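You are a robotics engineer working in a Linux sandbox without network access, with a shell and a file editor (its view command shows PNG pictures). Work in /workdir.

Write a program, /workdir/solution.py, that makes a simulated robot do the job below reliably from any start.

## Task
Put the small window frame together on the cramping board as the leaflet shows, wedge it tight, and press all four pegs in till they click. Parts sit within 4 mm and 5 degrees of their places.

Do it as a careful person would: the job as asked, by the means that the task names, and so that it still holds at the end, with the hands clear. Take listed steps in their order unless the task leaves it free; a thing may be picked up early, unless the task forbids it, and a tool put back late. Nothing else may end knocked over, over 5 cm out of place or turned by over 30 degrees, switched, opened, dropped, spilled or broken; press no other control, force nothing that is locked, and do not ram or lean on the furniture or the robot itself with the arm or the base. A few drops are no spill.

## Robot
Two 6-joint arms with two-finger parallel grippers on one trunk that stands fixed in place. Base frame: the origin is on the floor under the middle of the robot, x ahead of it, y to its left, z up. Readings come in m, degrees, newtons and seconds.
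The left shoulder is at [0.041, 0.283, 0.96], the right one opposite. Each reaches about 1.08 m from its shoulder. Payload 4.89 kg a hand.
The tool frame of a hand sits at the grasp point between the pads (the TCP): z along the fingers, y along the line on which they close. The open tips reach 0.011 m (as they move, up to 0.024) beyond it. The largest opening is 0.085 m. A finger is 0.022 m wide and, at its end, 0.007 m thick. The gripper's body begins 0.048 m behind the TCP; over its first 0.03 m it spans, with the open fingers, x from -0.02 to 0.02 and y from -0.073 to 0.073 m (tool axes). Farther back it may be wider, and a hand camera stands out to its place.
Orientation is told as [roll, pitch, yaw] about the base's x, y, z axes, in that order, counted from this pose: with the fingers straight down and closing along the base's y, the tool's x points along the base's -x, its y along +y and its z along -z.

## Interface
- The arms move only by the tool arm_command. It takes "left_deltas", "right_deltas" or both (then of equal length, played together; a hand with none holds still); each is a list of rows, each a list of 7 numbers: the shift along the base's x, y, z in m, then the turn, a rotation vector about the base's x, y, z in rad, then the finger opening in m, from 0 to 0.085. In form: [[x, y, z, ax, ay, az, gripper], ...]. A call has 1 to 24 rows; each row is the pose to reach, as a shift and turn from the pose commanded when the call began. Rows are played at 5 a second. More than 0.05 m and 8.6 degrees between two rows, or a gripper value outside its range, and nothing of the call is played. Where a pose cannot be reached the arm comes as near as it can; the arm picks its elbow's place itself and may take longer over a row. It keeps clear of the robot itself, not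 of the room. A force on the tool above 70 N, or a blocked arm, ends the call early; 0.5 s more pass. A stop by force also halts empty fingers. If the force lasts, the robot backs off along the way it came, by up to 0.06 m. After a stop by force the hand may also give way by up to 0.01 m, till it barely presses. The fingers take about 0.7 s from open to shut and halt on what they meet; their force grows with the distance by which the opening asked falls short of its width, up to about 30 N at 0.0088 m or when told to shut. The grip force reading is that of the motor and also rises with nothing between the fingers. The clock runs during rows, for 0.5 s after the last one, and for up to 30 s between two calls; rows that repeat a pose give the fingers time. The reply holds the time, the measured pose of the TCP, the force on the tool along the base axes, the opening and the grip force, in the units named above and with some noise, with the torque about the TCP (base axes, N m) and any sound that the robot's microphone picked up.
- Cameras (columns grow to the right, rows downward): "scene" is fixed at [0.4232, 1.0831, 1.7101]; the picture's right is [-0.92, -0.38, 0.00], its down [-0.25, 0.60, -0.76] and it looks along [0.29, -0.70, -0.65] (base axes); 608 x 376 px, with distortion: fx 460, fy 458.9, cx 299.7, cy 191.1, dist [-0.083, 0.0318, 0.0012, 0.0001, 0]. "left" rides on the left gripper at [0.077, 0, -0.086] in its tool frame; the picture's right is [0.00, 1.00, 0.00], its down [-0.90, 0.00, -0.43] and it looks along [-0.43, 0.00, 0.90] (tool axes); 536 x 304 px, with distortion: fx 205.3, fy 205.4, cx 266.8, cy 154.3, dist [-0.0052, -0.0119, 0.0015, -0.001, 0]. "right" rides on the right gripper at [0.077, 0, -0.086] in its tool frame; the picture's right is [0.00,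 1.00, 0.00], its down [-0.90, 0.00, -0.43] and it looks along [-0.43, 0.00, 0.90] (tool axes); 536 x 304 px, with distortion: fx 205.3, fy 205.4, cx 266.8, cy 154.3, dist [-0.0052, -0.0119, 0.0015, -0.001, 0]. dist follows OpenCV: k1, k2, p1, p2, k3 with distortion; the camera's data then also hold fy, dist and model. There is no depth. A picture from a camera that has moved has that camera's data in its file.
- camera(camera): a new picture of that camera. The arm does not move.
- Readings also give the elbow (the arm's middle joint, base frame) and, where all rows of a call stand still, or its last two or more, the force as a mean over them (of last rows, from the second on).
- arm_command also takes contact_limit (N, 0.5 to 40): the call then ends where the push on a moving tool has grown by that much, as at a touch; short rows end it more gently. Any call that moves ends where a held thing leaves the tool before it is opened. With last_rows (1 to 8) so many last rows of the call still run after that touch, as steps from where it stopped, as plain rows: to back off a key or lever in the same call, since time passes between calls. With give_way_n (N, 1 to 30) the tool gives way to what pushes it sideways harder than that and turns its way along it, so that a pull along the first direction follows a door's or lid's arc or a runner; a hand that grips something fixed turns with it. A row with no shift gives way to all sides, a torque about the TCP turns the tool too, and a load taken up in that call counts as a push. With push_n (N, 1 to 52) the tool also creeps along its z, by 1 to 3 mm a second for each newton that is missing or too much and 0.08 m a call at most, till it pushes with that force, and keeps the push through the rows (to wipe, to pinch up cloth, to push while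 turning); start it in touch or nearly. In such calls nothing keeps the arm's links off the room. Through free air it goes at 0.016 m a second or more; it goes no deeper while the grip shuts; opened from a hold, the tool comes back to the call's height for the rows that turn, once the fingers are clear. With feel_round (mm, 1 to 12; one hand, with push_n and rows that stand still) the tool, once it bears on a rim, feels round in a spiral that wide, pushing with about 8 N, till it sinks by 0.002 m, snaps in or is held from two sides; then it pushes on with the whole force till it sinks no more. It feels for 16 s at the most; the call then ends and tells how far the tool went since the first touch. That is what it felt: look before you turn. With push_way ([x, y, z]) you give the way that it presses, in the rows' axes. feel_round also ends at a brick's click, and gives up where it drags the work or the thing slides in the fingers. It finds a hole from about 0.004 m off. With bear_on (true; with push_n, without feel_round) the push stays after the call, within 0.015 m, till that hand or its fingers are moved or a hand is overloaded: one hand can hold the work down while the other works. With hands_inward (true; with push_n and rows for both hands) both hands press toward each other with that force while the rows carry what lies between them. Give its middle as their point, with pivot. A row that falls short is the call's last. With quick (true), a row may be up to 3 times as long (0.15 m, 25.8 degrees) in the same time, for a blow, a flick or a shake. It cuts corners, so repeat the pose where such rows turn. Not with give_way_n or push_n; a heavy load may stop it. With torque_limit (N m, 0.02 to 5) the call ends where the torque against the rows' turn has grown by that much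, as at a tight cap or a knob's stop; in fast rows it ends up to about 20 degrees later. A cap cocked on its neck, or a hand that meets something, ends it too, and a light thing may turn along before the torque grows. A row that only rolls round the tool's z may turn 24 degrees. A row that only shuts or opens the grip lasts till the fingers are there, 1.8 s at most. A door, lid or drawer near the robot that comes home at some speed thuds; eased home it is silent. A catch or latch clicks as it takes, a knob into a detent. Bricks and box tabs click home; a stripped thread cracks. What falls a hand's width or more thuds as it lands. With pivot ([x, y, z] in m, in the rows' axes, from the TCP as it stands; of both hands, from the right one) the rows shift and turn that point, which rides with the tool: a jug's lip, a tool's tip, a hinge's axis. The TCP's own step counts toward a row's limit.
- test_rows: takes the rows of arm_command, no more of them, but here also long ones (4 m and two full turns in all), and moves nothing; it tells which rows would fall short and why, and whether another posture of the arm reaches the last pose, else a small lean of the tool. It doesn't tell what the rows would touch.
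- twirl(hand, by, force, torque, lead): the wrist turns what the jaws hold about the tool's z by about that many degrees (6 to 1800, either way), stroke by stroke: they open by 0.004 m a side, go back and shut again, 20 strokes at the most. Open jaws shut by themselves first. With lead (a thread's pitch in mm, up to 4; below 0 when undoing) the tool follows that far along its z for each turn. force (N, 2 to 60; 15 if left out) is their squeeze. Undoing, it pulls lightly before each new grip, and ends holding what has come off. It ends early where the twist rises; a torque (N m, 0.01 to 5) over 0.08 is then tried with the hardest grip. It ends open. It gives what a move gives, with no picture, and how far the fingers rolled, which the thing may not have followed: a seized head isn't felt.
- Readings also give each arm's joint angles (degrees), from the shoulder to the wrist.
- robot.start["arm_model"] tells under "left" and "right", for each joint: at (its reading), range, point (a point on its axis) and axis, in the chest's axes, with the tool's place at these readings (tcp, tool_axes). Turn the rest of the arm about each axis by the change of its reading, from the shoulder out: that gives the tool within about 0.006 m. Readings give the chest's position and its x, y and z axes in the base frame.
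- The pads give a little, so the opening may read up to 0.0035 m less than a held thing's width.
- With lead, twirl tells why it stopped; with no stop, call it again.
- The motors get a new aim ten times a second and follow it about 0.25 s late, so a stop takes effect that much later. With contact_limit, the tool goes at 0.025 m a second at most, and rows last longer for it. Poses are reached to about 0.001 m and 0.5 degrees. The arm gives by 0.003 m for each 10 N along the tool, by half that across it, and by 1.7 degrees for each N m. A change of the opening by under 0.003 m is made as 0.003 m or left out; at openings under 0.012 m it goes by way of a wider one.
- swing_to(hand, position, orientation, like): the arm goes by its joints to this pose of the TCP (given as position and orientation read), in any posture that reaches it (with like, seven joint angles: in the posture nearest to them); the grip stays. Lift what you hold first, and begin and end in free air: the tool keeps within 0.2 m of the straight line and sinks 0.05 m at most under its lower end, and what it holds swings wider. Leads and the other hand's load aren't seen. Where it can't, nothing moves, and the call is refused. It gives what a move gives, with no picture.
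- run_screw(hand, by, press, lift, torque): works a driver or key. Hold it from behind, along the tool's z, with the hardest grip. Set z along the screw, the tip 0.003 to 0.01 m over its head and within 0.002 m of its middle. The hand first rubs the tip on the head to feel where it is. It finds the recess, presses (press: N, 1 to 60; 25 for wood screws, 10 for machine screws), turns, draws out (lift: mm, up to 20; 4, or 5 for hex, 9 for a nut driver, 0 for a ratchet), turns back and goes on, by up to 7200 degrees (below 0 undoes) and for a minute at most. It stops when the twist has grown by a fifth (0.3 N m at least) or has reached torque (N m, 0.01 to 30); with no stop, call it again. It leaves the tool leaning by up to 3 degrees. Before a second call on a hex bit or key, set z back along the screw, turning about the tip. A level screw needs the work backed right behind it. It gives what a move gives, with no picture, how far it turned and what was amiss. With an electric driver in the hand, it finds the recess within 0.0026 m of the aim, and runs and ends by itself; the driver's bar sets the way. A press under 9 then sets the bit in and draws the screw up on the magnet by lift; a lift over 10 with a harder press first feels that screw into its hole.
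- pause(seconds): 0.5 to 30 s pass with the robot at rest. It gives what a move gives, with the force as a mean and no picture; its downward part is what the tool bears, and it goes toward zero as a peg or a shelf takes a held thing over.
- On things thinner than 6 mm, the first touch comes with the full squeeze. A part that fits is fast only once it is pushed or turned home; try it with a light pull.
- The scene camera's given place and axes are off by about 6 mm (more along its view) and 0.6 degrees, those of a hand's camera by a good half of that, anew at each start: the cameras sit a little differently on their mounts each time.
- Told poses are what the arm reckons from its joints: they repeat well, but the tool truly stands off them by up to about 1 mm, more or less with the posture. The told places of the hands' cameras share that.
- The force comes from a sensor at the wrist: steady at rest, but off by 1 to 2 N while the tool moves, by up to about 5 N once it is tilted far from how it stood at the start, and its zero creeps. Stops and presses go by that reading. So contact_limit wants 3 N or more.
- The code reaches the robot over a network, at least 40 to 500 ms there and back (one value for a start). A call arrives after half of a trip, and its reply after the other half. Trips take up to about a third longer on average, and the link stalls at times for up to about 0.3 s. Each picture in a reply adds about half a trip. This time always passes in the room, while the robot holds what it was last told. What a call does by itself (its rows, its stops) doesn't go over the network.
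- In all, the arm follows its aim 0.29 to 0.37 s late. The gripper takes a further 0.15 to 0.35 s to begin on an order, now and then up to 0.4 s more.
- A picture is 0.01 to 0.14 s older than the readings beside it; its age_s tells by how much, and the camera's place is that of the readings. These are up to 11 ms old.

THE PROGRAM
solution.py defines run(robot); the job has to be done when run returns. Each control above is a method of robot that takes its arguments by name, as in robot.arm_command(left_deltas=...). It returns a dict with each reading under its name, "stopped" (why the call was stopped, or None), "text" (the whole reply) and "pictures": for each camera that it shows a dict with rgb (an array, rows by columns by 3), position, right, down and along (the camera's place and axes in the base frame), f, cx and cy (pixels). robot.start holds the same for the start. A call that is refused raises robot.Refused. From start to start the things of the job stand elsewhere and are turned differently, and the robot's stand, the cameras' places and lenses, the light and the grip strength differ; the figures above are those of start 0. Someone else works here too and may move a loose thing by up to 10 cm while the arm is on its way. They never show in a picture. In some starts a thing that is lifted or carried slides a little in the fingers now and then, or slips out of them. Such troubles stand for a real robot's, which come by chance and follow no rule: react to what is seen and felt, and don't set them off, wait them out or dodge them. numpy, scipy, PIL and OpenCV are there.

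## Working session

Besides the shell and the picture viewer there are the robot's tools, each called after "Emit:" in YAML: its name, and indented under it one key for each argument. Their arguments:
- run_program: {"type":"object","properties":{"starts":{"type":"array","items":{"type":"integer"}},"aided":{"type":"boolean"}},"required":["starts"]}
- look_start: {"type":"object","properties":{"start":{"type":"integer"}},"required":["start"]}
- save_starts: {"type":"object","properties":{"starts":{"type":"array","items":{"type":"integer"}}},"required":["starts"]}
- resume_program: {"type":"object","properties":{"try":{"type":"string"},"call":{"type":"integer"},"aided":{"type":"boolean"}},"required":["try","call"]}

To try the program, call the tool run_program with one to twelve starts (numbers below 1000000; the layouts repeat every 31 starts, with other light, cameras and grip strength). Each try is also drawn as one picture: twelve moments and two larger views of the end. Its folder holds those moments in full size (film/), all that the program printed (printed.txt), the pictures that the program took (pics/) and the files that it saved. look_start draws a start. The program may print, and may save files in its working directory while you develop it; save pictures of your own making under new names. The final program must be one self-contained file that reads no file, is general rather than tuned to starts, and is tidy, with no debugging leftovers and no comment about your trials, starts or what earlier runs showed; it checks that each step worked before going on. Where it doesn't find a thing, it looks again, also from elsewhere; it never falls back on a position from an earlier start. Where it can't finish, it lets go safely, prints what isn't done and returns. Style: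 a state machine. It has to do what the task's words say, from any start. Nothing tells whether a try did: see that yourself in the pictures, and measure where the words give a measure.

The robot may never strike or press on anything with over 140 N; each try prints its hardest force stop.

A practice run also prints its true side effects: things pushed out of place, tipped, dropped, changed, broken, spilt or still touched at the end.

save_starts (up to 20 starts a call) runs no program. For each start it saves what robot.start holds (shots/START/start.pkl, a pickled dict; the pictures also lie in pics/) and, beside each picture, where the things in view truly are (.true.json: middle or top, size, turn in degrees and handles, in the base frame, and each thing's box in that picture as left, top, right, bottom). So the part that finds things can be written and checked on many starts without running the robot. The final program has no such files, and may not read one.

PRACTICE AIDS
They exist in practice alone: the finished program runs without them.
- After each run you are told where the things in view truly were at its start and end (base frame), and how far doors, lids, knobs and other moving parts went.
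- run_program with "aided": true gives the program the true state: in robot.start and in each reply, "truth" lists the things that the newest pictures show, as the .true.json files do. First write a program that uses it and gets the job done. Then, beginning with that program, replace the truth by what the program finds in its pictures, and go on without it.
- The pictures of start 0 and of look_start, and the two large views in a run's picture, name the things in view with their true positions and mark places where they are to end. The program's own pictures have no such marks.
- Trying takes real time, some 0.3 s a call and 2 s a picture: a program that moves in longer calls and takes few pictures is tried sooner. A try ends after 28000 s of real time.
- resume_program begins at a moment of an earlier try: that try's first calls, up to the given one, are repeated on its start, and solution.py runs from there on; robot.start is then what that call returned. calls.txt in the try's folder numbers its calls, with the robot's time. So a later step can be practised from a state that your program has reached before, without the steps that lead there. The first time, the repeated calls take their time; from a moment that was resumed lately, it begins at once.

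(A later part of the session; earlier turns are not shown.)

```bash
cd /workdir; python3 - <<'E'
import json,glob,pickle
for s in range(32):
    T={}
    for c in ['scene','left','right']:
        for t in json.load(open(f'/workdir/shots/{s}/pics/000_{c}.true.json'))['things']:
            T[(t['name'],str(t.get('centre')))]=t
    d=pickle.load(open(f'shots/{s}/start.pkl','rb'))
    print(s,d['pictures']['scene']['position'],d['left_position'],d['right_position'])
    for k in sorted(T): 
        t=T[k]
        if 'size' not in t: print('   ',t); continue
        if t['name']=='frame peg': print('  peg',t['centre'],end=''); continue
        print('  ',t['name'],t['centre'],t['yaw'],t['tilt'] or '', t['size'] if t['name'] not in('frame stile','frame rail','round dog','cramp wedge','peg block') else '', {a:b for a,b in t.items() if a not in('name','centre','size','yaw','tilt','foot_top_z','box')} or '',end=';')
    print()
E
```

```text
0 [0.4232 1.0831 1.7101] [0.515, 0.2207, 1.0244] [0.5186, -0.2121, 1.0952]
   cramp wedge [0.73, 0.524, 0.752] -32.0   ;   cramp wedge [0.875, 0.472, 0.752] 18.0   ;  peg [0.851, -0.404, 0.773]  peg [0.861, -0.361, 0.773]  peg [0.871, -0.318, 0.773]  peg [0.881, -0.275, 0.773]   frame rail [0.723, -0.202, 0.755] -178.0   ;   frame rail [0.728, -0.336, 0.755] 47.0   ;   frame stile [0.797, 0.356, 0.755] -179.0   ;   frame stile [0.801, 0.255, 0.755] 166.0   ;   round dog [0.94, -0.216, 0.77] -174.0   ;   round dog [1.006, -0.205, 0.77] 105.0   ;
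1 [0.4655 0.646  1.7463] [0.664, 0.3881, 0.9976] [0.6481, -0.1968, 0.9964]
   baluster [0.738, 0.78, 0.829] -90.0  [0.026, 0.026, 0.155] ;   cramp wedge [0.712, 0.601, 0.752] 114.0   ;   cramp wedge [0.768, 0.49, 0.752] -12.0   ;  peg [0.889, -0.174, 0.773]  peg [0.889, -0.218, 0.773]  peg [0.889, -0.262, 0.773]  peg [0.889, -0.306, 0.773]   frame rail [0.675, -0.318, 0.755] 105.0   ;   frame rail [0.747, -0.151, 0.755] 6.0   ;   frame stile [0.768, 0.305, 0.755] 17.0   ;   frame stile [0.808, 0.4, 0.755] 180.0   ;   peg block [0.913, -0.24, 0.752] -90.0   ;   round dog [0.807, -0.246, 0.77] 122.0   ;   round dog [0.831, -0.297, 0.77] 61.0   ;
2 [0.503  0.4263 1.6984] [0.6501, 0.2379, 1.0419] [0.6175, -0.2678, 1.0549]
   cramp wedge [0.865, 0.332, 0.752] 1.0   ;   cramp wedge [0.877, 0.388, 0.752] -12.0   ;  peg [0.889, -0.326, 0.773]  peg [0.889, -0.37, 0.773]  peg [0.889, -0.414, 0.773]  peg [0.889, -0.458, 0.773]   frame rail [0.729, -0.358, 0.755] -4.0   ;   frame rail [0.762, -0.47, 0.755] -161.0   ;   frame stile [0.842, 0.151, 0.755] 166.0   ;   frame stile [0.911, 0.264, 0.755] -177.0   ;   peg block [0.913, -0.392, 0.752] -90.0   ;   round dog [0.892, -0.288, 0.752] -93.0 90  ;   round dog [0.996, -0.304, 0.77] -125.0   ;
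3 [0.5996 0.7279 1.5449] [0.5244, 0.198, 1.0734] [0.6087, -0.2429, 1.0986]
   cramp wedge [0.793, 0.467, 0.752] 8.0   ;   cramp wedge [0.871, 0.383, 0.752] 2.0   ;  peg [0.947, -0.382, 0.773]  peg [0.969, -0.344, 0.773]  peg [0.991, -0.306, 0.773]  peg [1.013, -0.267, 0.773]   frame rail [0.729, -0.28, 0.755] 6.0   ;   frame rail [0.74, -0.444, 0.755] 78.0   ;   frame stile [0.808, 0.276, 0.755] 177.0   ;   frame stile [0.816, 0.197, 0.755] 4.0   ;   round dog [0.84, -0.353, 0.77] 9.0   ;   round dog [0.894, -0.47, 0.77] -143.0   ;
4 [0.6725 0.8043 1.7953] [0.6593, 0.3428, 1.0131] [0.4285, -0.5658, 1.1267]
   baluster [0.738, 0.73, 0.829] -90.0  [0.026, 0.026, 0.155] ;   cramp wedge [0.794, 0.443, 0.752] -2.0   ;   cramp wedge [1.091, 0.359, 0.752] 125.0   ;  peg [0.873, -0.344, 0.773]  peg [0.875, -0.3, 0.773]  peg [0.877, -0.256, 0.773]  peg [0.879, -0.212, 0.773]   frame rail [0.717, -0.231, 0.755] -13.0   ;   frame rail [0.769, -0.404, 0.755] -104.0   ;   frame stile [0.77, 0.301, 0.755] 19.0   ;   frame stile [0.787, 0.58, 0.755] -4.0   ;    {'name': 'power switch', 'centre': [0.394, -0.67, 0.875], 'handles': [[0.386, -0.67, 0.875]], 'moves': 'turns', 'axis': [1.0, 0.0, 0.0], 'pivot': [0.4, -0.67, 0.875], 'now': 90.0, 'shut_open': [0.0, 90.0], 'box': [185, 72, 220, 95]}
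   round dog [0.978, -0.093, 0.77] -96.0   ;   round dog [1.056, -0.347, 0.77] -132.0   ;
5 [ 0.628  -0.6682  1.6752] [0.6156, 0.1889, 1.0519] [0.6445, -0.3816, 1.0802]
   cramp wedge [0.749, 0.367, 0.752] -29.0   ;   cramp wedge [0.887, 0.332, 0.752] 81.0   ;  peg [0.947, -0.462, 0.773]  peg [0.954, -0.419, 0.773]  peg [0.96, -0.375, 0.773]  peg [0.966, -0.331, 0.773]   frame rail [0.764, -0.298, 0.755] 10.0   ;   frame rail [0.783, -0.435, 0.755] -7.0   ;   frame stile [0.796, 0.235, 0.755] -179.0   ;   frame stile [0.814, 0.151, 0.755] 175.0   ;   round dog [0.834, -0.517, 0.77] -60.0   ;   round dog [0.979, -0.181, 0.77] -100.0   ;
6 [ 0.5453 -0.2854  1.8515] [0.6452, 0.2358, 1.0293] [0.587, -0.3464, 0.9994]
   cramp wedge [0.811, 0.356, 0.752] -156.0   ;   cramp wedge [1.001, 0.345, 0.752] 171.0   ;  peg [0.881, -0.271, 0.773]  peg [0.886, -0.314, 0.773]  peg [0.891, -0.358, 0.773]  peg [0.895, -0.402, 0.773]   frame rail [0.735, -0.304, 0.755] -26.0   ;   frame rail [0.743, -0.482, 0.755] 62.0   ;   frame stile [0.827, 0.278, 0.755] 179.0   ;   frame stile [0.844, 0.207, 0.755] -4.0   ;   peg block [0.912, -0.333, 0.752] -84.0   ;   round dog [0.952, -0.506, 0.77] 31.0   ;   round dog [1.079, -0.392, 0.77] 65.0   ;
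7 [ 0.5903 -1.238   1.5721] [0.5484, 0.117, 1.0181] [0.6085, -0.3435, 1.051]
   cramp wedge [0.72, 0.221, 0.752] -84.0   ;   cramp wedge [0.727, 0.379, 0.752] 139.0   ;  peg [0.909, -0.496, 0.773]  peg [0.909, -0.54, 0.773]  peg [0.91, -0.408, 0.773]  peg [0.91, -0.452, 0.773]   frame rail [0.764, -0.353, 0.755] -13.0   ;   frame rail [0.783, -0.51, 0.755] -112.0   ;   frame stile [0.862, 0.236, 0.755] 90.0   ;   frame stile [0.943, 0.212, 0.755] -95.0   ;   round dog [0.944, -0.325, 0.77] -117.0   ;   round dog [1.134, -0.377, 0.77] 86.0   ;
8 [0.5512 0.8462 1.4596] [0.5444, 0.27, 1.0359] [0.5738, -0.1797, 1.0767]
   cramp wedge [0.694, 0.472, 0.752] -27.0   ;   cramp wedge [0.846, 0.498, 0.752] 130.0   ;  peg [0.842, -0.223, 0.773]  peg [0.853, -0.266, 0.773]  peg [0.864, -0.308, 0.773]  peg [0.875, -0.351, 0.773]   frame rail [0.697, -0.37, 0.755] 72.0   ;   frame rail [0.701, -0.212, 0.755] 14.0   ;   frame stile [0.784, 0.259, 0.755] -170.0   ;   frame stile [0.876, 0.367, 0.755] 178.0   ;   round dog [1.006, -0.298, 0.77] -84.0   ;   round dog [1.051, -0.411, 0.77] -38.0   ;
9 [-0.079   1.6273  1.2258] [0.6949, 0.3488, 1.0146] [0.6909, -0.2949, 1.0248]
   cramp wedge [0.716, 0.584, 0.752] -178.0   ;   cramp wedge [0.951, 0.59, 0.752] -30.0   ;  peg [0.889, -0.174, 0.773]  peg [0.889, -0.218, 0.773]  peg [0.889, -0.262, 0.773]  peg [0.889, -0.306, 0.773]   frame rail [0.72, -0.152, 0.755] 8.0   ;   frame rail [0.74, -0.283, 0.755] -132.0   ;   frame stile [0.872, 0.278, 0.755] -179.0   ;   frame stile [0.887, 0.439, 0.755] 172.0   ;   peg block [0.913, -0.24, 0.752] -90.0   ;   round dog [0.793, -0.417, 0.77] -158.0   ;   round dog [0.984, -0.231, 0.77] -119.0   ;
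10 [ 0.641  -0.5495  1.7429] [0.5887, 0.2395, 1.077] [0.67, -0.3663, 1.0081]
   cramp wedge [0.702, 0.433, 0.752] 30.0   ;   cramp wedge [0.966, 0.456, 0.752] -37.0   ;  peg [0.893, -0.311, 0.773]  peg [0.898, -0.355, 0.773]  peg [0.903, -0.399, 0.773]  peg [0.907, -0.442, 0.773]   frame rail [0.733, -0.285, 0.755] -4.0   ;   frame rail [0.758, -0.42, 0.755] -150.0   ;   frame stile [0.763, 0.218, 0.755] -17.0   ;   frame stile [0.914, 0.338, 0.755] -3.0   ;   peg block [0.924, -0.374, 0.752] -84.0   ;   round dog [0.826, -0.223, 0.77] -64.0   ;   round dog [1.095, -0.352, 0.77] 12.0   ;
11 [ 0.7362 -0.616   1.5714] [0.664, 0.4543, 0.9972] [0.5406, -0.1479, 1.0728]
   baluster [0.738, 0.78, 0.829] -90.0  [0.026, 0.026, 0.155] ;   cramp wedge [0.753, 0.606, 0.752] -143.0   ;   cramp wedge [0.882, 0.558, 0.752] -43.0   ;   drilled block [0.738, 0.78, 0.752] -90.0  [0.07, 0.07, 0.024] ;  peg [0.906, -0.275, 0.773]  peg [0.91, -0.231, 0.773]  peg [0.913, -0.188, 0.773]  peg [0.917, -0.144, 0.773]   frame rail [0.715, -0.286, 0.755] -12.0   ;   frame rail [0.726, -0.173, 0.755] -16.0   ;   frame stile [0.783, 0.302, 0.755] -167.0   ;   frame stile [0.885, 0.453, 0.755] 3.0   ;   round dog [0.95, -0.36, 0.77] 70.0   ;   round dog [0.972, -0.057, 0.77] 83.0   ;
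12 [0.1433 0.9631 2.1422] [0.5366, 0.1603, 0.9917] [0.5277, -0.328, 1.005]
   cramp wedge [0.658, 0.333, 0.752] -104.0   ;   cramp wedge [0.768, 0.36, 0.752] -115.0   ;  peg [0.884, -0.301, 0.773]  peg [0.885, -0.345, 0.773]  peg [0.886, -0.389, 0.773]  peg [0.887, -0.433, 0.773]   frame rail [0.75, -0.347, 0.755] -2.0   ;   frame rail [0.776, -0.499, 0.755] 56.0   ;   frame stile [0.781, 0.238, 0.755] -178.0   ;   frame stile [0.847, 0.148, 0.755] 169.0   ;   round dog [0.977, -0.297, 0.77] 82.0   ;   round dog [1.002, -0.449, 0.77] -163.0   ;
13 [0.6326 0.4532 1.6983] [0.5544, 0.0768, 1.0566] [0.6784, -0.3496, 1.0556]
   cramp wedge [0.76, 0.298, 0.752] -130.0   ;   cramp wedge [1.039, 0.263, 0.752] -68.0   ;  peg [0.936, -0.381, 0.773]  peg [0.936, -0.425, 0.773]  peg [0.936, -0.469, 0.773]  peg [0.937, -0.337, 0.773]   frame rail [0.759, -0.565, 0.755] 7.0   ;   frame rail [0.793, -0.424, 0.755] 0.0   ;   frame stile [0.826, 0.196, 0.755] -179.0   ;   frame stile [0.862, 0.13, 0.755] 176.0   ;   peg block [0.96, -0.403, 0.752] -90.0   ;   round dog [0.919, -0.599, 0.77] -90.0   ;   round dog [1.073, -0.418, 0.77] -117.0   ;
14 [-0.1068  1.6634  2.3292] [0.5184, 0.3123, 0.9983] [0.6276, -0.2714, 1.0981]
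   cramp wedge [0.728, 0.565, 0.752] 156.0   ;   cramp wedge [0.89, 0.491, 0.752] 147.0   ;  peg [0.881, -0.316, 0.773]  peg [0.883, -0.272, 0.773]  peg [0.885, -0.228, 0.773]  peg [0.886, -0.184, 0.773]   frame rail [0.748, -0.153, 0.755] -1.0   ;   frame rail [0.777, -0.32, 0.755] -123.0   ;   frame stile [0.874, 0.404, 0.755] -178.0   ;   frame stile [0.883, 0.308, 0.755] -170.0   ;   peg block [0.908, -0.251, 0.752] -92.0   ;   round dog [0.663, -0.347, 0.77] -29.0   ;   round dog [1.092, -0.227, 0.77] 104.0   ;
15 [0.5034 0.0751 1.8987] [0.5318, 0.1775, 1.0301] [0.6717, -0.355, 1.0026]
   cramp wedge [0.68, 0.229, 0.752] 163.0   ;   cramp wedge [0.932, 0.374, 0.752] 120.0   ;  peg [0.889, -0.224, 0.773]  peg [0.889, -0.268, 0.773]  peg [0.889, -0.312, 0.773]  peg [0.889, -0.356, 0.773]   frame rail [0.74, -0.199, 0.755] 7.0   ;   frame rail [0.814, -0.344, 0.755] 91.0   ;   frame stile [0.773, 0.469, 0.755] -68.0   ;   frame stile [0.914, 0.254, 0.755] -177.0   ;   peg block [0.913, -0.29, 0.752] -90.0   ;   round dog [0.917, -0.448, 0.77] -98.0   ;   round dog [1.038, -0.317, 0.77] 63.0   ;
16 [0.6354 0.7854 1.5224] [0.6001, 0.186, 1.0642] [0.6448, -0.3663, 1.0521]
   cramp wedge [0.827, 0.471, 0.752] -57.0   ;   cramp wedge [1.019, 0.398, 0.752] 27.0   ;  peg [0.846, -0.267, 0.773]  peg [0.853, -0.31, 0.773]  peg [0.861, -0.353, 0.773]  peg [0.868, -0.397, 0.773]   frame rail [0.712, -0.233, 0.755] 0.0   ;   frame rail [0.804, -0.494, 0.755] -11.0   ;   frame stile [0.82, 0.316, 0.755] 176.0   ;   frame stile [0.846, 0.211, 0.755] 171.0   ;   peg block [0.881, -0.328, 0.752] -80.0   ;   round dog [0.98, -0.288, 0.752] -81.0 90  ;   round dog [0.986, -0.367, 0.77] -164.0   ;
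17 [ 0.1767 -0.6659  1.6786] [0.6376, 0.2363, 1.1014] [0.3952, -0.6159, 1.0248]
   cramp wedge [0.837, 0.516, 0.752] 36.0   ;   cramp wedge [0.962, 0.508, 0.752] 85.0   ;  peg [0.932, -0.212, 0.773]  peg [0.932, -0.256, 0.773]  peg [0.932, -0.3, 0.773]  peg [0.933, -0.344, 0.773]   frame rail [0.777, -0.35, 0.755] -22.0   ;   frame rail [0.797, -0.225, 0.755] 1.0   ;   frame stile [0.862, 0.256, 0.755] -7.0   ;   frame stile [0.912, 0.382, 0.755] 179.0   ;   planer plug [0.483, -0.61, 0.62] -90.0 90 [0.036, 0.04, 0.045] ;    {'name': 'power switch', 'centre': [0.444, -0.67, 0.875], 'handles': [[0.436, -0.67, 0.875]], 'moves': 'turns', 'axis': [1.0, 0.0, 0.0], 'pivot': [0.45, -0.67, 0.875], 'now': 90.0, 'shut_open': [0.0, 90.0], 'box': [203, 148, 245, 185]}
   round dog [0.965, -0.428, 0.77] 117.0   ;   round dog [1.045, -0.41, 0.77] -101.0   ;
18 [0.6075 0.3068 1.8154] [0.6352, 0.2427, 1.0518] [0.6528, -0.3058, 1.0434]
   cramp wedge [0.735, 0.413, 0.752] -12.0   ;   cramp wedge [0.905, 0.435, 0.752] -1.0   ;  peg [0.881, -0.324, 0.773]  peg [0.882, -0.368, 0.773]  peg [0.883, -0.412, 0.773]  peg [0.885, -0.456, 0.773]   frame rail [0.717, -0.292, 0.755] 13.0   ;   frame rail [0.739, -0.405, 0.755] 15.0   ;   frame stile [0.793, 0.189, 0.755] -179.0   ;   frame stile [0.892, 0.277, 0.755] 1.0   ;   peg block [0.907, -0.39, 0.752] -89.0   ;   round dog [0.868, -0.253, 0.752] 7.0 90  ;   round dog [0.997, -0.384, 0.77] -178.0   ;
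19 [ 0.6255 -0.8553  1.475 ] [0.6229, 0.2111, 1.0783] [0.5952, -0.4084, 1.0702]
   cramp wedge [0.703, 0.318, 0.752] -91.0   ;   cramp wedge [0.827, 0.332, 0.752] -70.0   ;  peg [0.894, -0.469, 0.773]  peg [0.907, -0.427, 0.773]  peg [0.919, -0.385, 0.773]  peg [0.932, -0.343, 0.773]   frame rail [0.732, -0.301, 0.755] -174.0   ;   frame rail [0.766, -0.468, 0.755] 84.0   ;   frame stile [0.857, 0.139, 0.755] 178.0   ;   frame stile [0.882, 0.222, 0.755] -177.0   ;   round dog [0.706, -0.438, 0.77] -172.0   ;   round dog [0.833, -0.458, 0.77] 176.0   ;
20 [0.6179 0.7826 1.4075] [0.6053, 0.2179, 1.0011] [0.5889, -0.3159, 1.0377]
   cramp wedge [0.709, 0.38, 0.752] -88.0   ;   cramp wedge [0.927, 0.334, 0.752] -54.0   ;  peg [0.898, -0.438, 0.773]  peg [0.912, -0.396, 0.773]  peg [0.926, -0.355, 0.773]  peg [0.94, -0.313, 0.773]   frame rail [0.702, -0.304, 0.755] -1.0   ;   frame rail [0.71, -0.473, 0.755] 54.0   ;   frame stile [0.786, 0.171, 0.755] 180.0   ;   frame stile [0.808, 0.247, 0.755] 180.0   ;   round dog [0.825, -0.457, 0.77] -35.0   ;   round dog [1.049, -0.475, 0.77] -144.0   ;
21 [0.4518 0.7725 1.9684] [0.6307, 0.1854, 1.0364] [0.5979, -0.2913, 1.0362]
   cramp wedge [0.71, 0.46, 0.752] 12.0   ;   cramp wedge [0.904, 0.368, 0.752] -23.0   ;  peg [0.926, -0.238, 0.773]  peg [0.927, -0.282, 0.773]  peg [0.929, -0.326, 0.773]  peg [0.931, -0.37, 0.773]   frame rail [0.852, -0.305, 0.755] -91.0   ;   frame rail [0.919, -0.476, 0.755] 163.0   ;   frame stile [0.776, 0.287, 0.755] 180.0   ;   frame stile [0.821, 0.217, 0.755] -179.0   ;   round dog [0.663, -0.311, 0.77] 176.0   ;   round dog [0.713, -0.377, 0.77] -95.0   ;
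22 [0.3078 0.738  1.4194] [0.6375, 0.2397, 1.07] [0.6125, -0.2526, 1.064]
   cramp wedge [0.772, 0.468, 0.752] 104.0   ;   cramp wedge [0.924, 0.417, 0.752] -5.0   ;  peg [0.879, -0.308, 0.773]  peg [0.884, -0.351, 0.773]  peg [0.888, -0.395, 0.773]  peg [0.893, -0.439, 0.773]   frame rail [0.719, -0.367, 0.755] -1.0   ;   frame rail [0.739, -0.465, 0.755] 22.0   ;   frame stile [0.802, 0.191, 0.755] -176.0   ;   frame stile [0.817, 0.294, 0.755] -180.0   ;   peg block [0.91, -0.371, 0.752] -84.0   ;   round dog [0.775, -0.251, 0.77] 86.0   ;   round dog [0.997, -0.288, 0.77] 75.0   ;
23 [0.1668 1.0712 2.315 ] [0.6862, 0.2564, 1.0369] [0.5567, -0.2757, 1.0342]
   cramp wedge [0.705, 0.512, 0.752] 70.0   ;   cramp wedge [0.782, 0.404, 0.752] 84.0   ;  peg [0.87, -0.306, 0.773]  peg [0.88, -0.349, 0.773]  peg [0.89, -0.392, 0.773]  peg [0.9, -0.435, 0.773]   frame rail [0.647, -0.278, 0.755] 97.0   ;   frame rail [0.737, -0.466, 0.755] 132.0   ;   frame stile [0.778, 0.221, 0.755] 177.0   ;   frame stile [0.949, 0.463, 0.755] 80.0   ;   round dog [0.768, -0.299, 0.77] 130.0   ;   round dog [1.025, -0.338, 0.77] 169.0   ;
24 [0.473  0.3705 1.7412] [0.5363, 0.1636, 1.0082] [0.6254, -0.3392, 1.0498]
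   cramp wedge [0.73, 0.372, 0.752] -61.0   ;   cramp wedge [0.81, 0.063, 0.752] 8.0   ;  peg [0.906, -0.526, 0.773]  peg [0.907, -0.438, 0.773]  peg [0.907, -0.482, 0.773]  peg [0.908, -0.394, 0.773]   frame rail [0.729, -0.492, 0.755] -90.0   ;   frame rail [0.743, -0.343, 0.755] 8.0   ;   frame stile [0.806, 0.133, 0.755] -177.0   ;   frame stile [0.857, 0.228, 0.755] -170.0   ;   peg block [0.931, -0.46, 0.752] -91.0   ;   round dog [0.906, -0.596, 0.77] -167.0   ;   round dog [0.968, -0.248, 0.77] -67.0   ;
25 [ 0.6564 -0.7872  1.5187] [0.5298, 0.1811, 1.0648] [0.6239, -0.2555, 1.0881]
   cramp wedge [0.74, 0.306, 0.752] -167.0   ;   cramp wedge [0.891, 0.407, 0.752] -87.0   ;  peg [0.94, -0.379, 0.773]  peg [0.942, -0.335, 0.773]  peg [0.943, -0.291, 0.773]  peg [0.945, -0.247, 0.773]   frame rail [0.769, -0.379, 0.755] -172.0   ;   frame rail [0.774, -0.481, 0.755] 173.0   ;   frame stile [0.913, 0.188, 0.755] 175.0   ;   frame stile [0.959, 0.29, 0.755] 170.0   ;   round dog [0.8, -0.259, 0.77] -103.0   ;   round dog [0.855, -0.261, 0.77] 157.0   ;
26 [0.2274 1.8076 2.0694] [0.5513, 0.1026, 0.9949] [0.5886, -0.3634, 1.0398]
   cramp wedge [0.628, 0.245, 0.752] 98.0   ;   cramp wedge [0.782, 0.204, 0.752] 136.0   ;  peg [0.908, -0.413, 0.773]  peg [0.913, -0.457, 0.773]  peg [0.917, -0.501, 0.773]  peg [0.922, -0.545, 0.773]   frame rail [0.729, -0.551, 0.755] -57.0   ;   frame rail [0.732, -0.369, 0.755] 13.0   ;   frame stile [0.789, 0.118, 0.755] -179.0   ;   frame stile [0.827, 0.411, 0.755] 178.0   ;   round dog [0.858, -0.424, 0.77] -12.0   ;   round dog [1.05, -0.534, 0.77] 57.0   ;
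27 [0.242  0.4281 1.7883] [0.6769, 0.3365, 1.0811] [0.4238, -0.5824, 0.9998]
   cramp wedge [0.683, 0.413, 0.752] -13.0   ;   cramp wedge [0.744, 0.307, 0.752] -102.0   ;  peg [0.865, -0.29, 0.773]  peg [0.868, -0.247, 0.773]  peg [0.872, -0.203, 0.773]  peg [0.875, -0.159, 0.773]   frame rail [0.719, -0.165, 0.755] 7.0   ;   frame rail [0.748, -0.301, 0.755] -83.0   ;   frame stile [0.823, 0.494, 0.755] -7.0   ;   frame stile [0.968, 0.342, 0.755] 16.0   ;   planer plug [0.433, -0.56, 0.62] -90.0 90 [0.036, 0.04, 0.045] ;    {'name': 'power switch', 'centre': [0.394, -0.62, 0.875], 'handles': [[0.386, -0.62, 0.875]], 'moves': 'turns', 'axis': [1.0, 0.0, 0.0], 'pivot': [0.4, -0.62, 0.875], 'now': 90.0, 'shut_open': [0.0, 90.0], 'box': [202, 88, 255, 128]}
   round dog [0.875, -0.369, 0.77] 142.0   ;   round dog [1.005, -0.311, 0.77] 6.0   ;
28 [0.0184 0.612  2.2773] [0.5423, 0.1429, 1.0166] [0.522, -0.37, 1.079]
   cramp wedge [0.769, 0.285, 0.752] -47.0   ;   cramp wedge [1.019, 0.268, 0.752] -20.0   ;  peg [0.887, -0.398, 0.773]  peg [0.887, -0.442, 0.773]  peg [0.887, -0.486, 0.773]  peg [0.888, -0.354, 0.773]   frame rail [0.741, -0.384, 0.755] 5.0   ;   frame rail [0.75, -0.515, 0.755] 171.0   ;   frame stile [0.774, 0.2, 0.755] 178.0   ;   frame stile [0.854, 0.124, 0.755] 178.0   ;   round dog [0.764, -0.323, 0.77] -138.0   ;   round dog [1.042, -0.457, 0.77] -117.0   ;
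29 [-0.093   1.6006  2.3416] [0.6637, 0.4524, 1.0007] [0.612, -0.2144, 1.0568]
   baluster [0.738, 0.78, 0.829] -90.0  [0.026, 0.026, 0.155] ;   cramp wedge [0.769, 0.547, 0.752] -115.0   ;   cramp wedge [0.998, 0.52, 0.752] -121.0   ;   drilled block [0.738, 0.78, 0.752] -90.0  [0.07, 0.07, 0.024] ;  peg [0.926, -0.17, 0.773]  peg [0.929, -0.213, 0.773]  peg [0.933, -0.257, 0.773]  peg [0.936, -0.301, 0.773]   frame rail [0.684, -0.212, 0.755] 113.0   ;   frame rail [0.9, -0.371, 0.755] 2.0   ;   frame stile [0.806, 0.301, 0.755] 174.0   ;   frame stile [0.9, 0.396, 0.755] -1.0   ;   round dog [0.771, -0.134, 0.77] 56.0   ;   round dog [0.967, 0.116, 0.77] -34.0   ;
30 [ 0.4785 -0.0389  1.8997] [0.6591, 0.2473, 1.0854] [0.6654, -0.3689, 1.0445]
   baluster [0.738, 0.58, 0.829] -90.0  [0.026, 0.026, 0.155] ;   cramp wedge [0.73, 0.309, 0.752] -135.0   ;   cramp wedge [0.913, 0.405, 0.752] -5.0   ;  peg [0.898, -0.349, 0.773]  peg [0.903, -0.393, 0.773]  peg [0.908, -0.437, 0.773]  peg [0.913, -0.48, 0.773]   frame rail [0.725, -0.403, 0.755] -2.0   ;   frame rail [0.829, -0.546, 0.755] 86.0   ;   frame stile [0.804, 0.103, 0.755] -170.0   ;   frame stile [0.889, 0.202, 0.755] -179.0   ;   peg block [0.929, -0.412, 0.752] -84.0   ;   round dog [0.966, -0.183, 0.77] -26.0   ;   round dog [0.983, -0.267, 0.77] -11.0   ;
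31 [0.538  0.8164 1.513 ] [0.5859, 0.307, 1.0044] [0.5728, -0.1732, 1.094]
   cramp wedge [0.73, 0.524, 0.752] -32.0   ;   cramp wedge [0.875, 0.472, 0.752] 18.0   ;  peg [0.861, -0.361, 0.773]  peg [0.871, -0.318, 0.773]  peg [0.881, -0.275, 0.773]   frame rail [0.723, -0.202, 0.755] -178.0   ;   frame rail [0.728, -0.336, 0.755] 47.0   ;   frame stile [0.797, 0.356, 0.755] -179.0   ;   frame stile [0.801, 0.255, 0.755] 166.0   ;   round dog [0.94, -0.216, 0.77] -174.0   ;   round dog [1.006, -0.205, 0.77] 105.0   ;
```

```bash
cd /workdir; mkdir -p dev; cat > dev/geo.py <<'E'
import numpy as np, cv2, pickle, json
def K(p): return np.array([[p['f'],0,p['cx']],[0,p.get('fy',p['f']),p['cy']],[0,0,1.]])
def Rc(p): return np.array([p['right'],p['down'],p['along']],float)
def proj(p,X):
    X=np.asarray(X,float).reshape(-1,3); c=(X-np.array(p['position']))@Rc(p).T
    return cv2.projectPoints(c,np.zeros(3),np.zeros(3),K(p),np.array(p['dist'],float))[0].reshape(-1,2)
def rays(p,uv):
    n=cv2.undistortPoints(np.asarray(uv,float).reshape(-1,1,2),K(p),np.array(p['dist'],float)).reshape(-1,2)
    return np.c_[n,np.ones(len(n))]@Rc(p)
def onz(p,uv,z):
    r=rays(p,uv); o=np.array(p['position']); return o+r*((z-o[2])/r[:,2])[:,None]
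def load(f):
    p=json.load(open(f+'.json')); p['rgb']=cv2.imread(f+'.png')[:,:,::-1].copy(); return p
def ortho(p,x0,x1,y0,y1,z,res=0.001):
    xs=np.arange(x1,x0,-res); ys=np.arange(y1,y0,-res)
    X,Y=np.meshgrid(xs,ys,indexing='ij'); P=np.stack([X,Y,np.full_like(X,z)],-1).reshape(-1,3)
    c=(P-np.array(p['position']))@Rc(p).T
    x=c[:,0]/c[:,2]; y=c[:,1]/c[:,2]; r2=x*x+y*y; k1,k2,p1,p2,k3=p['dist']
    d=1+k1*r2+k2*r2*r2
    u=p['f']*(x*d+2*p1*x*y+p2*(r2+2*x*x))+p['cx']; v=p['fy']*(y*d+p1*(r2+2*y*y)+2*p2*x*y)+p['cy']
    bad=(c[:,2]<=0)|(r2>3); u[bad]=-9
    return cv2.remap(p['rgb'],u.reshape(X.shape).astype('f4'),v.reshape(X.shape).astype('f4'),cv2.INTER_CUBIC)
E
cd dev; python3 - <<'E'
from geo import *
d=pickle.load(open('../shots/0/start.pkl','rb')); p=d['pictures']['scene']
f=lambda u,v:(140+u/4,40+v/4)
print(onz(p,[f(303,662),f(548,378)],0.74))
print(onz(p,[f(812,775),f(947,490),f(786,669),f(855,538)],0.76))
for uv in [f(82,332),f(385,92)]:
  for z in (0.9,0.95,1.0): print(onz(p,[uv],z))
ims=[]
for s in [0,6,7,12,14,15,24,29]:
    d=pickle.load(open(f'../shots/{s}/start.pkl','rb')); p=d['pictures']['scene']
    ims.append(ortho(p,0.55,1.25,-0.7,0.7,0.76,0.0016))
cv2.imwrite('../v/a.png',np.vstack([np.hstack(ims[i*2:i*2+2]) for i in range(4)])[:,:,::-1])
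E
```

```text
[[ 1.06909204  0.20760468  0.74      ]
 [ 1.05765817 -0.22677799  0.74      ]]
[[ 0.65836459  0.19061467  0.76      ]
 [ 0.65815571 -0.17440643  0.76      ]
 [ 0.7120306   0.09192358  0.76      ]
 [ 0.71130556 -0.08108958  0.76      ]]
[[1.33792367 0.07178586 0.9       ]]
[[1.28146622 0.13420495 0.95      ]]
[[1.22500876 0.19662405 1.        ]]
[[ 1.32264912 -0.42114937  0.9       ]]
[[ 1.26713442 -0.32830593  0.95      ]]
[[ 1.21161972 -0.2354625   1.        ]]
```

View /workdir/v/a.png

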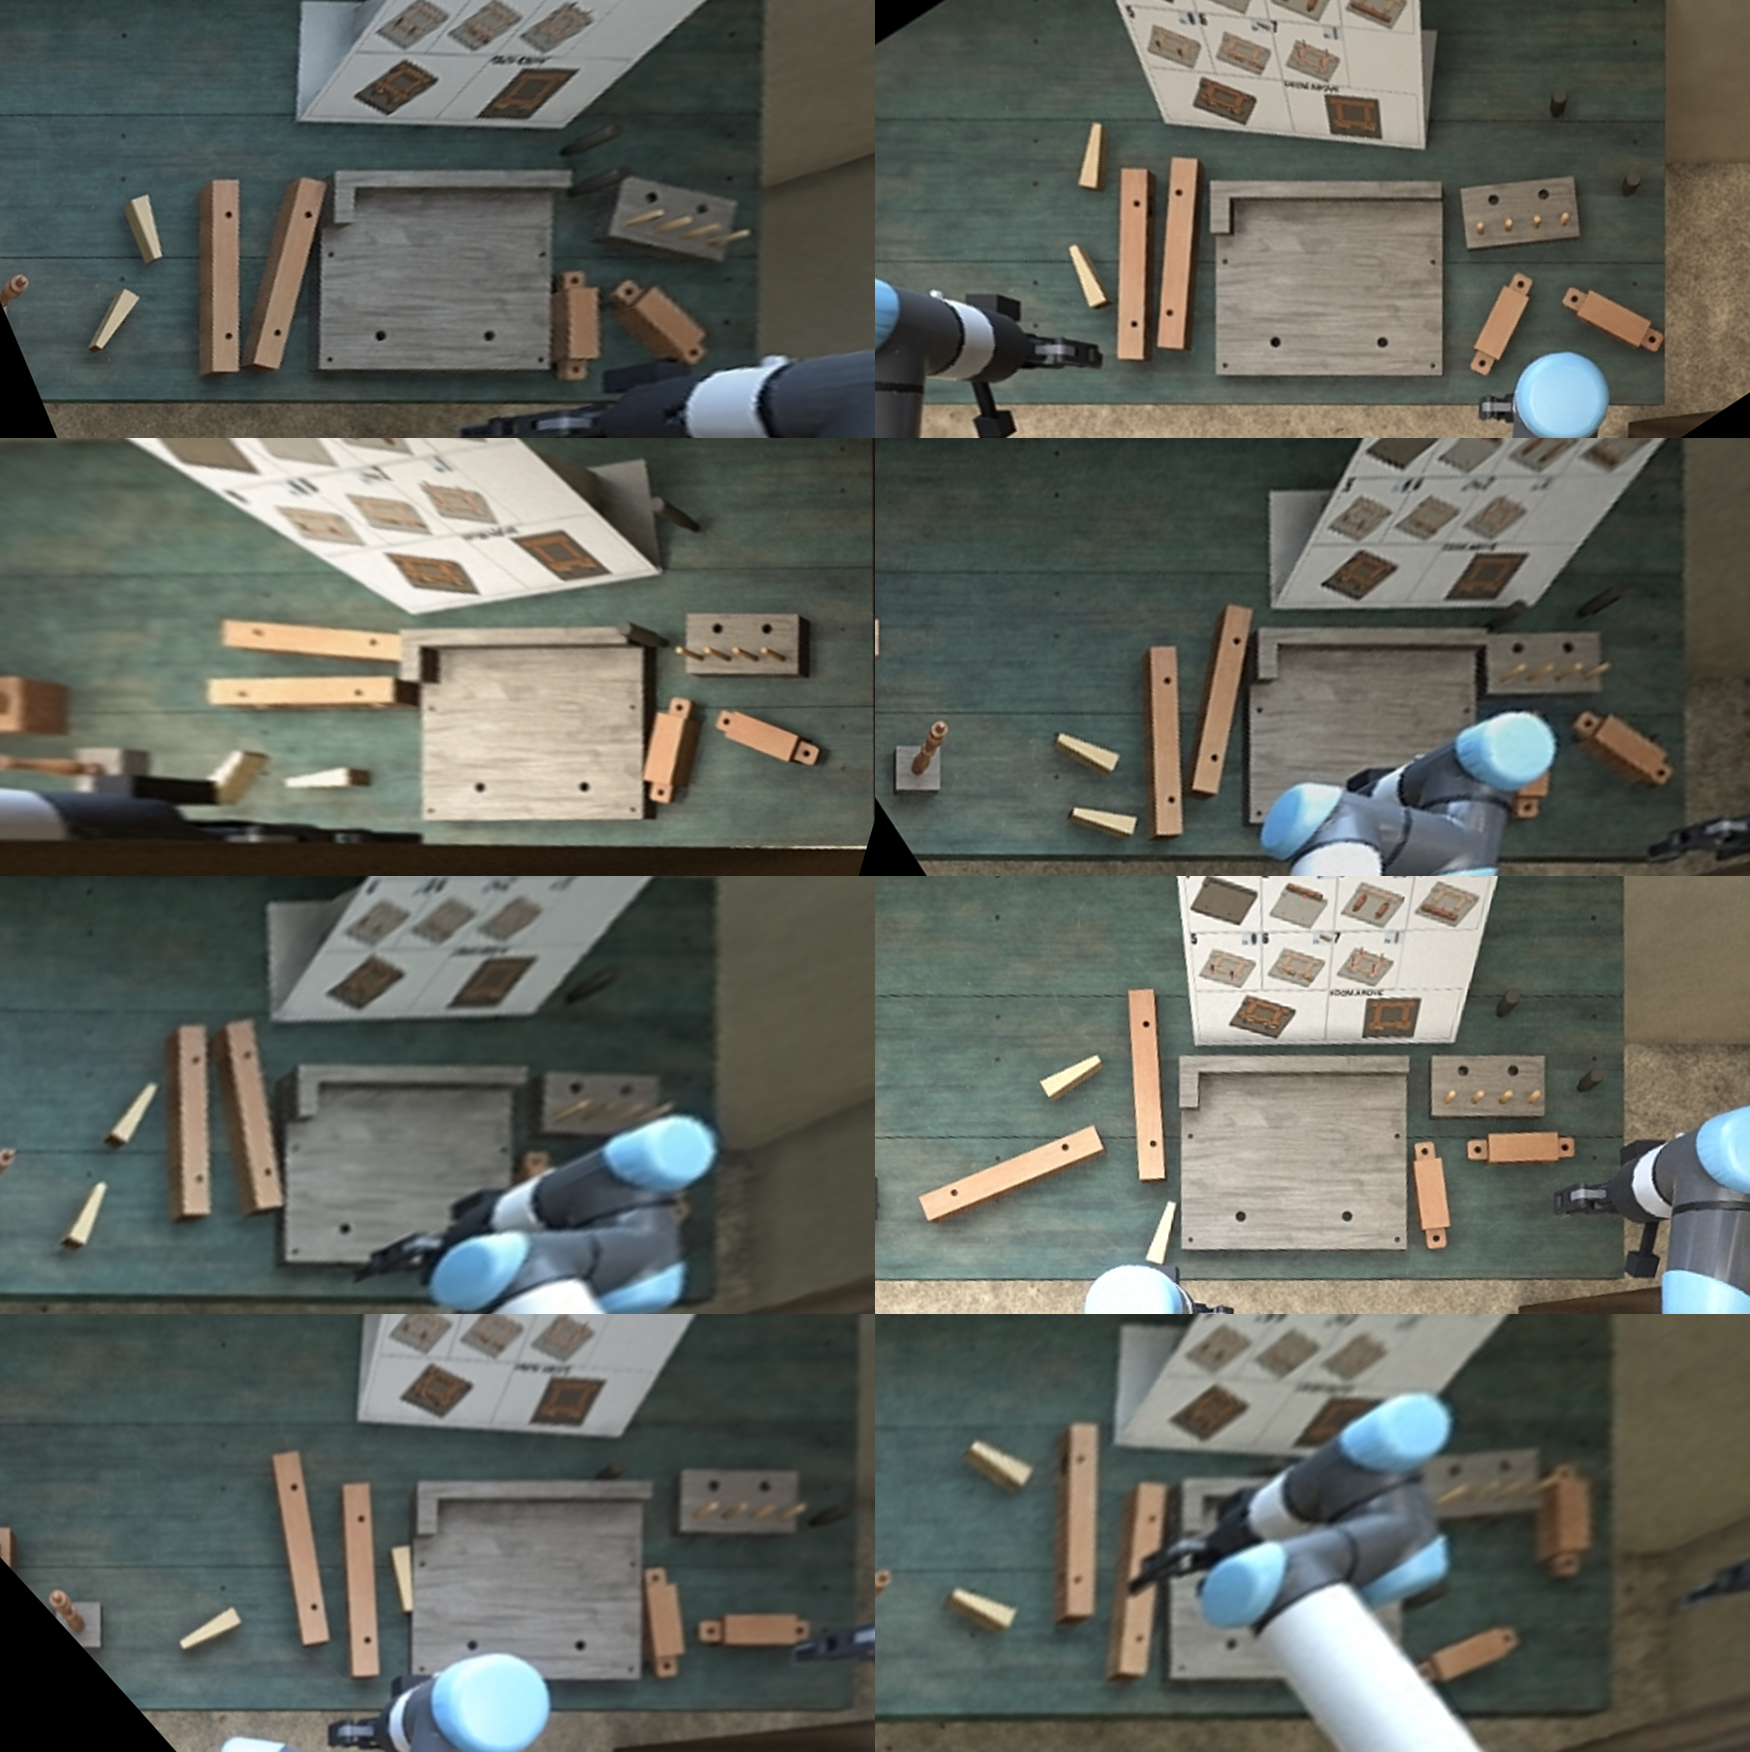

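```bash
cd /workdir; cat > dev/lib0.py <<'E'
import numpy as np, pickle
from scipy.spatial.transform import Rotation as Rot
R0=np.diag([-1.,1,-1])
def ori(r=0,p=0,y=0): return Rot.from_euler('xyz',[r,p,y],degrees=True).as_matrix()@R0
class Arm:
    def __init__(s,robot,h):
        s.r=robot; s.h=h; s.sync(robot.start); s.g=min(0.085,robot.start[h+'_width'])
    def sync(s,rep):
        s.p=np.array(rep[s.h+'_position']); s.R=ori(*rep[s.h+'_orientation'])
    def go(s,p=None,R=None,g=None,step=0.045,hold=1,**kw):
        p=s.p if p is None else np.array(p,float); R=s.R if R is None else R; g=s.g if g is None else g
        d=p-s.p; w=Rot.from_matrix(R@s.R.T).as_rotvec()
        n=int(max(1,np.ceil(np.linalg.norm(d)/step),np.ceil(np.degrees(np.linalg.norm(w))/8)))
        fr=[(i+1)/n for i in range(n)]+[1]*hold; f0=0
        while fr:
            ch,fr=fr[:24],fr[24:]
            rep=s.r.arm_command(**{s.h+'_deltas':[[*(d*(f-f0)),*(w*(f-f0)),g] for f in ch]},**kw); f0=ch[-1]
            if rep['stopped']:
                print('STOP',rep['stopped']); s.sync(rep); s.g=g; return rep
        s.p,s.R,s.g=p,R,g
        return rep
E
cat dev/lib0.py > solution.py; cat >> solution.py <<'E'
def run(robot):
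    L=Arm(robot,'left'); Rr=Arm(robot,'right')
    R=ori(0,-33,0); off=R@np.array([0.077,0,-0.086]); al=R@np.array([-.43,0,.9026])
    def look(A,t,y,d):
        c=np.array([1.063,y,0.74])+t*np.array([.52,0,.85])
        rep=A.go(c-al*d-off,R); print(rep['text']); r=robot.camera(camera=A.h); print(r.keys())
    L.go([0.75,0.22,1.05],R)
    look(L,0.17,0.0,0.30)
    for t in (0.25,0.16,0.07):
        for y in (0.14,0.045,-0.05,-0.15):
            look(L,t+0.0,y,0.15 if t>0.1 else 0.17) if not(t<0.1 and y in(0.045,-0.05)) else None
    L.go([0.85,0.0,1.0],ori())
    for p in ([0.8,0,0.92],[0.93,0.12,0.86],[0.72,0.09,0.84],[0.75,0.3,0.86],[0.85,0.3,0.86],[0.75,0.5,0.84]):
        rep=L.go(p,ori()); robot.camera(camera='left')
    L.go([0.6,0.4,1.0])
    for p in ([0.8,-0.3,1.0],[0.75,-0.27,0.85],[0.88,-0.33,0.87],[0.97,-0.22,0.87]):
        rep=Rr.go(p,ori()); robot.camera(camera='right'); print(rep['text'])
E
```

```text
(no output)
```

Emit:
run_program:
  starts: [0]
  aided: true

```text
start 0: the program ran to its end; ended at 50 s after 45 calls; force stops 0; side effects: none; picture: runs/004_start0/film.png
truly, at the start (base frame, m): frame stile middle [0.801, 0.255, 0.755], turned 166.0 degrees; frame rail middle [0.723, -0.202, 0.755], turned -178.0 degrees; cramp wedge middle [0.73, 0.524, 0.752], turned -32.0 degrees; frame stile middle [0.797, 0.356, 0.755], turned -179.0 degrees; frame rail middle [0.728, -0.336, 0.755], turned 47.0 degrees; cramp wedge middle [0.875, 0.472, 0.752], turned 18.0 degrees; round dog middle [1.006, -0.205, 0.77], turned 105.0 degrees; round dog middle [0.94, -0.216, 0.77], turned -174.0 degrees; frame peg middle [0.881, -0.275, 0.773], turned -13.0 degrees; frame peg middle [0.871, -0.318, 0.773], turned -13.0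 degrees; frame peg middle [0.861, -0.361, 0.773], turned -13.0 degrees; frame peg middle [0.851, -0.404, 0.773], turned -13.0 degrees
truly, at the end (base frame, m): frame stile middle [0.801, 0.255, 0.755], turned 166.0 degrees; frame rail middle [0.723, -0.202, 0.755], turned -178.0 degrees; cramp wedge middle [0.73, 0.524, 0.752], turned -32.0 degrees; frame stile middle [0.797, 0.356, 0.755], turned -179.0 degrees; frame rail middle [0.728, -0.336, 0.755], turned 47.0 degrees; cramp wedge middle [0.875, 0.472, 0.752], turned 18.0 degrees; round dog middle [1.006, -0.205, 0.77], turned 105.0 degrees; round dog middle [0.94, -0.216, 0.77], turned -174.0 degrees; frame peg middle [0.881, -0.275, 0.773], turned -13.0 degrees; frame peg middle [0.871, -0.318, 0.773], turned -13.0 degrees; frame peg middle [0.861, -0.361, 0.773], turned -13.0 degrees; frame peg middle [0.851, -0.404, 0.773], turned -13.0 degrees; peg block middle [0.889, -0.345, 0.752], turned -103.0 degrees; leaflet middle [1.145, 0.011, 0.873], turned -92.0 degrees; baluster middle [0.738, 0.73, 0.829], turned -90.0 degrees
0.0, 0.0], [0.0, 1.0, 0.0], [0.0, 0.0, 1.0]]
time: 46.0
left_position: [0.407, 0.5637, 1.0118]
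left_orientation: [-0.4, -0.7, 0.0]
left_ft_force: [0.1, 0.2, 0.2]
left_ft_torque: [-0.01, 0.03, 0.02]
left_width: 0.0852
left_finger_force: 0.0
left_joint angles: [-44.0, -17.4, 0.0, 124.0, 106.9, 89.2, -44.0]
left_elbow: [-0.0269, 0.3271, 1.3662]
right_position: [0.7502, -0.2695, 0.8493]
right_orientation: [0.0, 0.0, 0.0]
right_ft_force: [-0.1, 0.2, 0.7]
right_ft_torque: [-0.02, -0.02, 0.0]
right_width: 0.0852
right_finger_force: 0.1
right_joint angles: [1.3, 37.6, 0.0, 83.9, 121.5, 90.0, 1.3]
right_elbow: [0.319, -0.4068, 1.297]
right joints allow a turn about the tool's z of: [170.0, -170.0]
chest position: [0.0001, -0.0001, 0.9599]
chest axes: [[1.0, 0.0, 0.0], [0.0, 1.0, 0.0], [0.0, 0.0, 1.0]]
time: 48.0
left_position: [0.4071, 0.5636, 1.0118]
left_orientation: [-0.4, -0.7, 0.0]
left_ft_force: [0.2, -0.3, -0.2]
left_ft_torque: [0.04, 0.03, -0.01]
left_width: 0.0852
left_finger_force: 0.1
left_joint angles: [-43.9, -17.4, 0.0, 124.0, 106.9, 89.2, -43.9]
left_elbow: [-0.0269, 0.3271, 1.3662]
right_position: [0.8793, -0.3299, 0.8698]
right_orientation: [0.1, 0.1, 0.0]
right_ft_force: [-0.2, 1.2, 1.2]
right_ft_torque: [-0.18, -0.01, -0.01]
right_width: 0.0852
right_finger_force: 0.0
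right_joint angles: [-3.1, 52.4, 0.0, 53.5, 105.8, 89.9, -3.1]
right_elbow: [0.3968, -0.431, 1.2189]
right joints allow a turn about the tool's z of: [170.0, -170.0]
chest position: [0.0001, -0.0001, 0.9599]
chest axes: [[1.0, 0.0, 0.0001], [0.0, 1.0, 0.0], [-0.0001, 0.0, 1.0]]
time: 49.9
left_position: [0.4066, 0.5639, 1.0121]
left_orientation: [-0.4, -0.7, 0.0]
left_ft_force: [0.1, 0.3, 0.3]
left_ft_torque: [-0.05, 0.01, 0.0]
left_width: 0.0852
left_finger_force: 0.1
left_joint angles: [-44.0, -17.4, 0.0, 124.0, 106.8, 89.2, -44.0]
left_elbow: [-0.0271, 0.3269, 1.3648]
right_position: [0.9544, -0.2371, 0.8693]
right_orientation: [0.0, -0.1, 0.0]
right_ft_force: [-0.5, 0.5, 1.1]
right_ft_torque: [-0.08, -0.06, -0.02]
right_width: 0.0852
right_finger_force: 0.1
right_joint angles: [3.1, 78.8, 0.0, 1.1, 80.0, 90.0, 3.1]
right_elbow: [0.4758, -0.39, 1.0429]
right hand out of reach, approached as far as the arm can: row 4 (row 4: joint 3 at its end (1 is at the shoulder); short by 0.023 m and 0.0 degrees)
right joints allow a turn about the tool's z of: [170.0, -170.0]
chest position: [-0.0, -0.0001, 0.9599]
chest axes: [[1.0, 0.0001, 0.0001], [-0.0001, 1.0, 0.0], [-0.0001, 0.0, 1.0]]
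```

```bash
cd /workdir; ls runs/004_start0 runs/004_start0/pics runs/004_start0/film; cat runs/004_start0/calls.txt | cut -c1-200; grep -E "left_position|out of|left_orie" runs/004_start0/printed.txt
```

```text
runs/004_start0:
calls.txt
film
film.png
pics
printed.txt
solution.py

runs/004_start0/film:
00_0s.png
01_6s.png
02_12s.png
03_12s.png
04_19s.png
05_24s.png
06_31s.png
07_37s.png
08_44s.png
09_44s.png
10_50s.png
11_50s.png

runs/004_start0/pics:
000_left.json
000_left.png
000_right.json
000_right.png
000_scene.json
000_scene.png
003_left.json
003_left.png
006_left.json
006_left.png
008_left.json
008_left.png
010_left.json
010_left.png
012_left.json
012_left.png
015_left.json
015_left.png
017_left.json
017_left.png
019_left.json
019_left.png
022_left.json
022_left.png
024_left.json
024_left.png
027_left.json
027_left.png
030_left.json
030_left.png
033_left.json
033_left.png
035_left.json
035_left.png
037_left.json
037_left.png
040_left.json
040_left.png
042_left.json
042_left.png
046_right.json
046_right.png
048_right.json
048_right.png
050_right.json
050_right.png
053_right.json
053_right.png
1 2.1 s arm_command
2 4.7 s arm_command
3 4.8 s camera
4 5.9 s arm_command
5 6.0 s camera
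6 7.0 s arm_command
7 7.2 s camera
8 8.2 s arm_command
9 8.3 s camera
10 9.4 s arm_command
11 9.5 s camera
12 12.1 s arm_command
13 12.3 s camera
14 13.9 s arm_command
15 14.1 s camera
16 16.6 s arm_command
17 16.7 s camera
18 19.2 s arm_command
19 19.4 s camera
20 21.9 s arm_command
21 22.1 s camera
22 24.5 s arm_command
23 24.6 s camera
24 27.1 s arm_command
25 28.7 s arm_command
26 28.8 s camera
27 30.9 s arm_command
28 31.0 s camera
29 33.1 s arm_command
30 33.2 s camera
31 35.3 s arm_command
32 35.4 s camera
33 37.0 s arm_command
34 37.2 s camera
35 39.2 s arm_command
36 39.4 s camera
37 41.6 s arm_command
38 44.0 s arm_command
39 44.1 s camera
40 46.0 s arm_command
41 46.1 s camera
42 48.0 s arm_command
43 48.1 s camera
44 49.9 s arm_command
45 50.0 s camera
left_position: [0.9828, 0.02, 1.014]
left_orientation: [0.0, -33.1, 0.0]
left hand out of reach, approached as far as the arm can: row 8 (row 8: joint 3 at its end (1 is at the shoulder); short by 0.032 m and 0.0 degrees)
left_position: [0.9864, 0.0245, 1.0133]
left_orientation: [-0.1, -33.3, 0.1]
left hand out of reach, approached as far as the arm can: row 1 (row 1: joint 3 at its end (1 is at the shoulder); short by 0.039 m and 0.0 degrees)
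left_position: [0.9854, 0.021, 1.0137]
left_orientation: [-0.2, -33.5, 0.1]
left hand out of reach, approached as far as the arm can: row 1 (row 1: joint 3 at its end (1 is at the shoulder); short by 0.028 m and 0.0 degrees)
left_position: [0.9841, 0.0175, 1.0126]
left_orientation: [-0.2, -33.5, 0.0]
left hand out of reach, approached as far as the arm can: row 1 (row 1: joint 3 at its end (1 is at the shoulder); short by 0.028 m and 0.0 degrees)
left_position: [0.9827, 0.0138, 1.0128]
left_orientation: [-0.3, -33.6, 0.1]
left hand out of reach, approached as far as the arm can: row 1 (row 1: joint 3 at its end (1 is at the shoulder); short by 0.03 m and 0.0 degrees)
left_position: [0.9362, 0.304, 0.9362]
left_orientation: [-0.4, -33.6, 0.1]
left_position: [0.9361, 0.2081, 0.9357]
left_orientation: [-0.3, -33.6, 0.1]
left_position: [0.9365, 0.1148, 0.9363]
left_orientation: [-0.3, -33.6, 0.1]
left_position: [0.9364, 0.014, 0.9362]
left_orientation: [-0.3, -33.6, 0.1]
left_position: [0.8726, 0.3041, 0.8698]
left_orientation: [-0.3, -33.6, 0.1]
left_position: [0.8726, 0.014, 0.8703]
left_orientation: [-0.2, -33.6, 0.1]
left_position: [0.4071, 0.5636, 1.0118]
left_orientation: [-0.4, -0.7, 0.0]
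left_position: [0.407, 0.5637, 1.0118]
left_orientation: [-0.4, -0.7, 0.0]
left_position: [0.4071, 0.5636, 1.0118]
left_orientation: [-0.4, -0.7, 0.0]
left_position: [0.4066, 0.5639, 1.0121]
left_orientation: [-0.4, -0.7, 0.0]
right hand out of reach, approached as far as the arm can: row 4 (row 4: joint 3 at its end (1 is at the shoulder); short by 0.023 m and 0.0 degrees)
```

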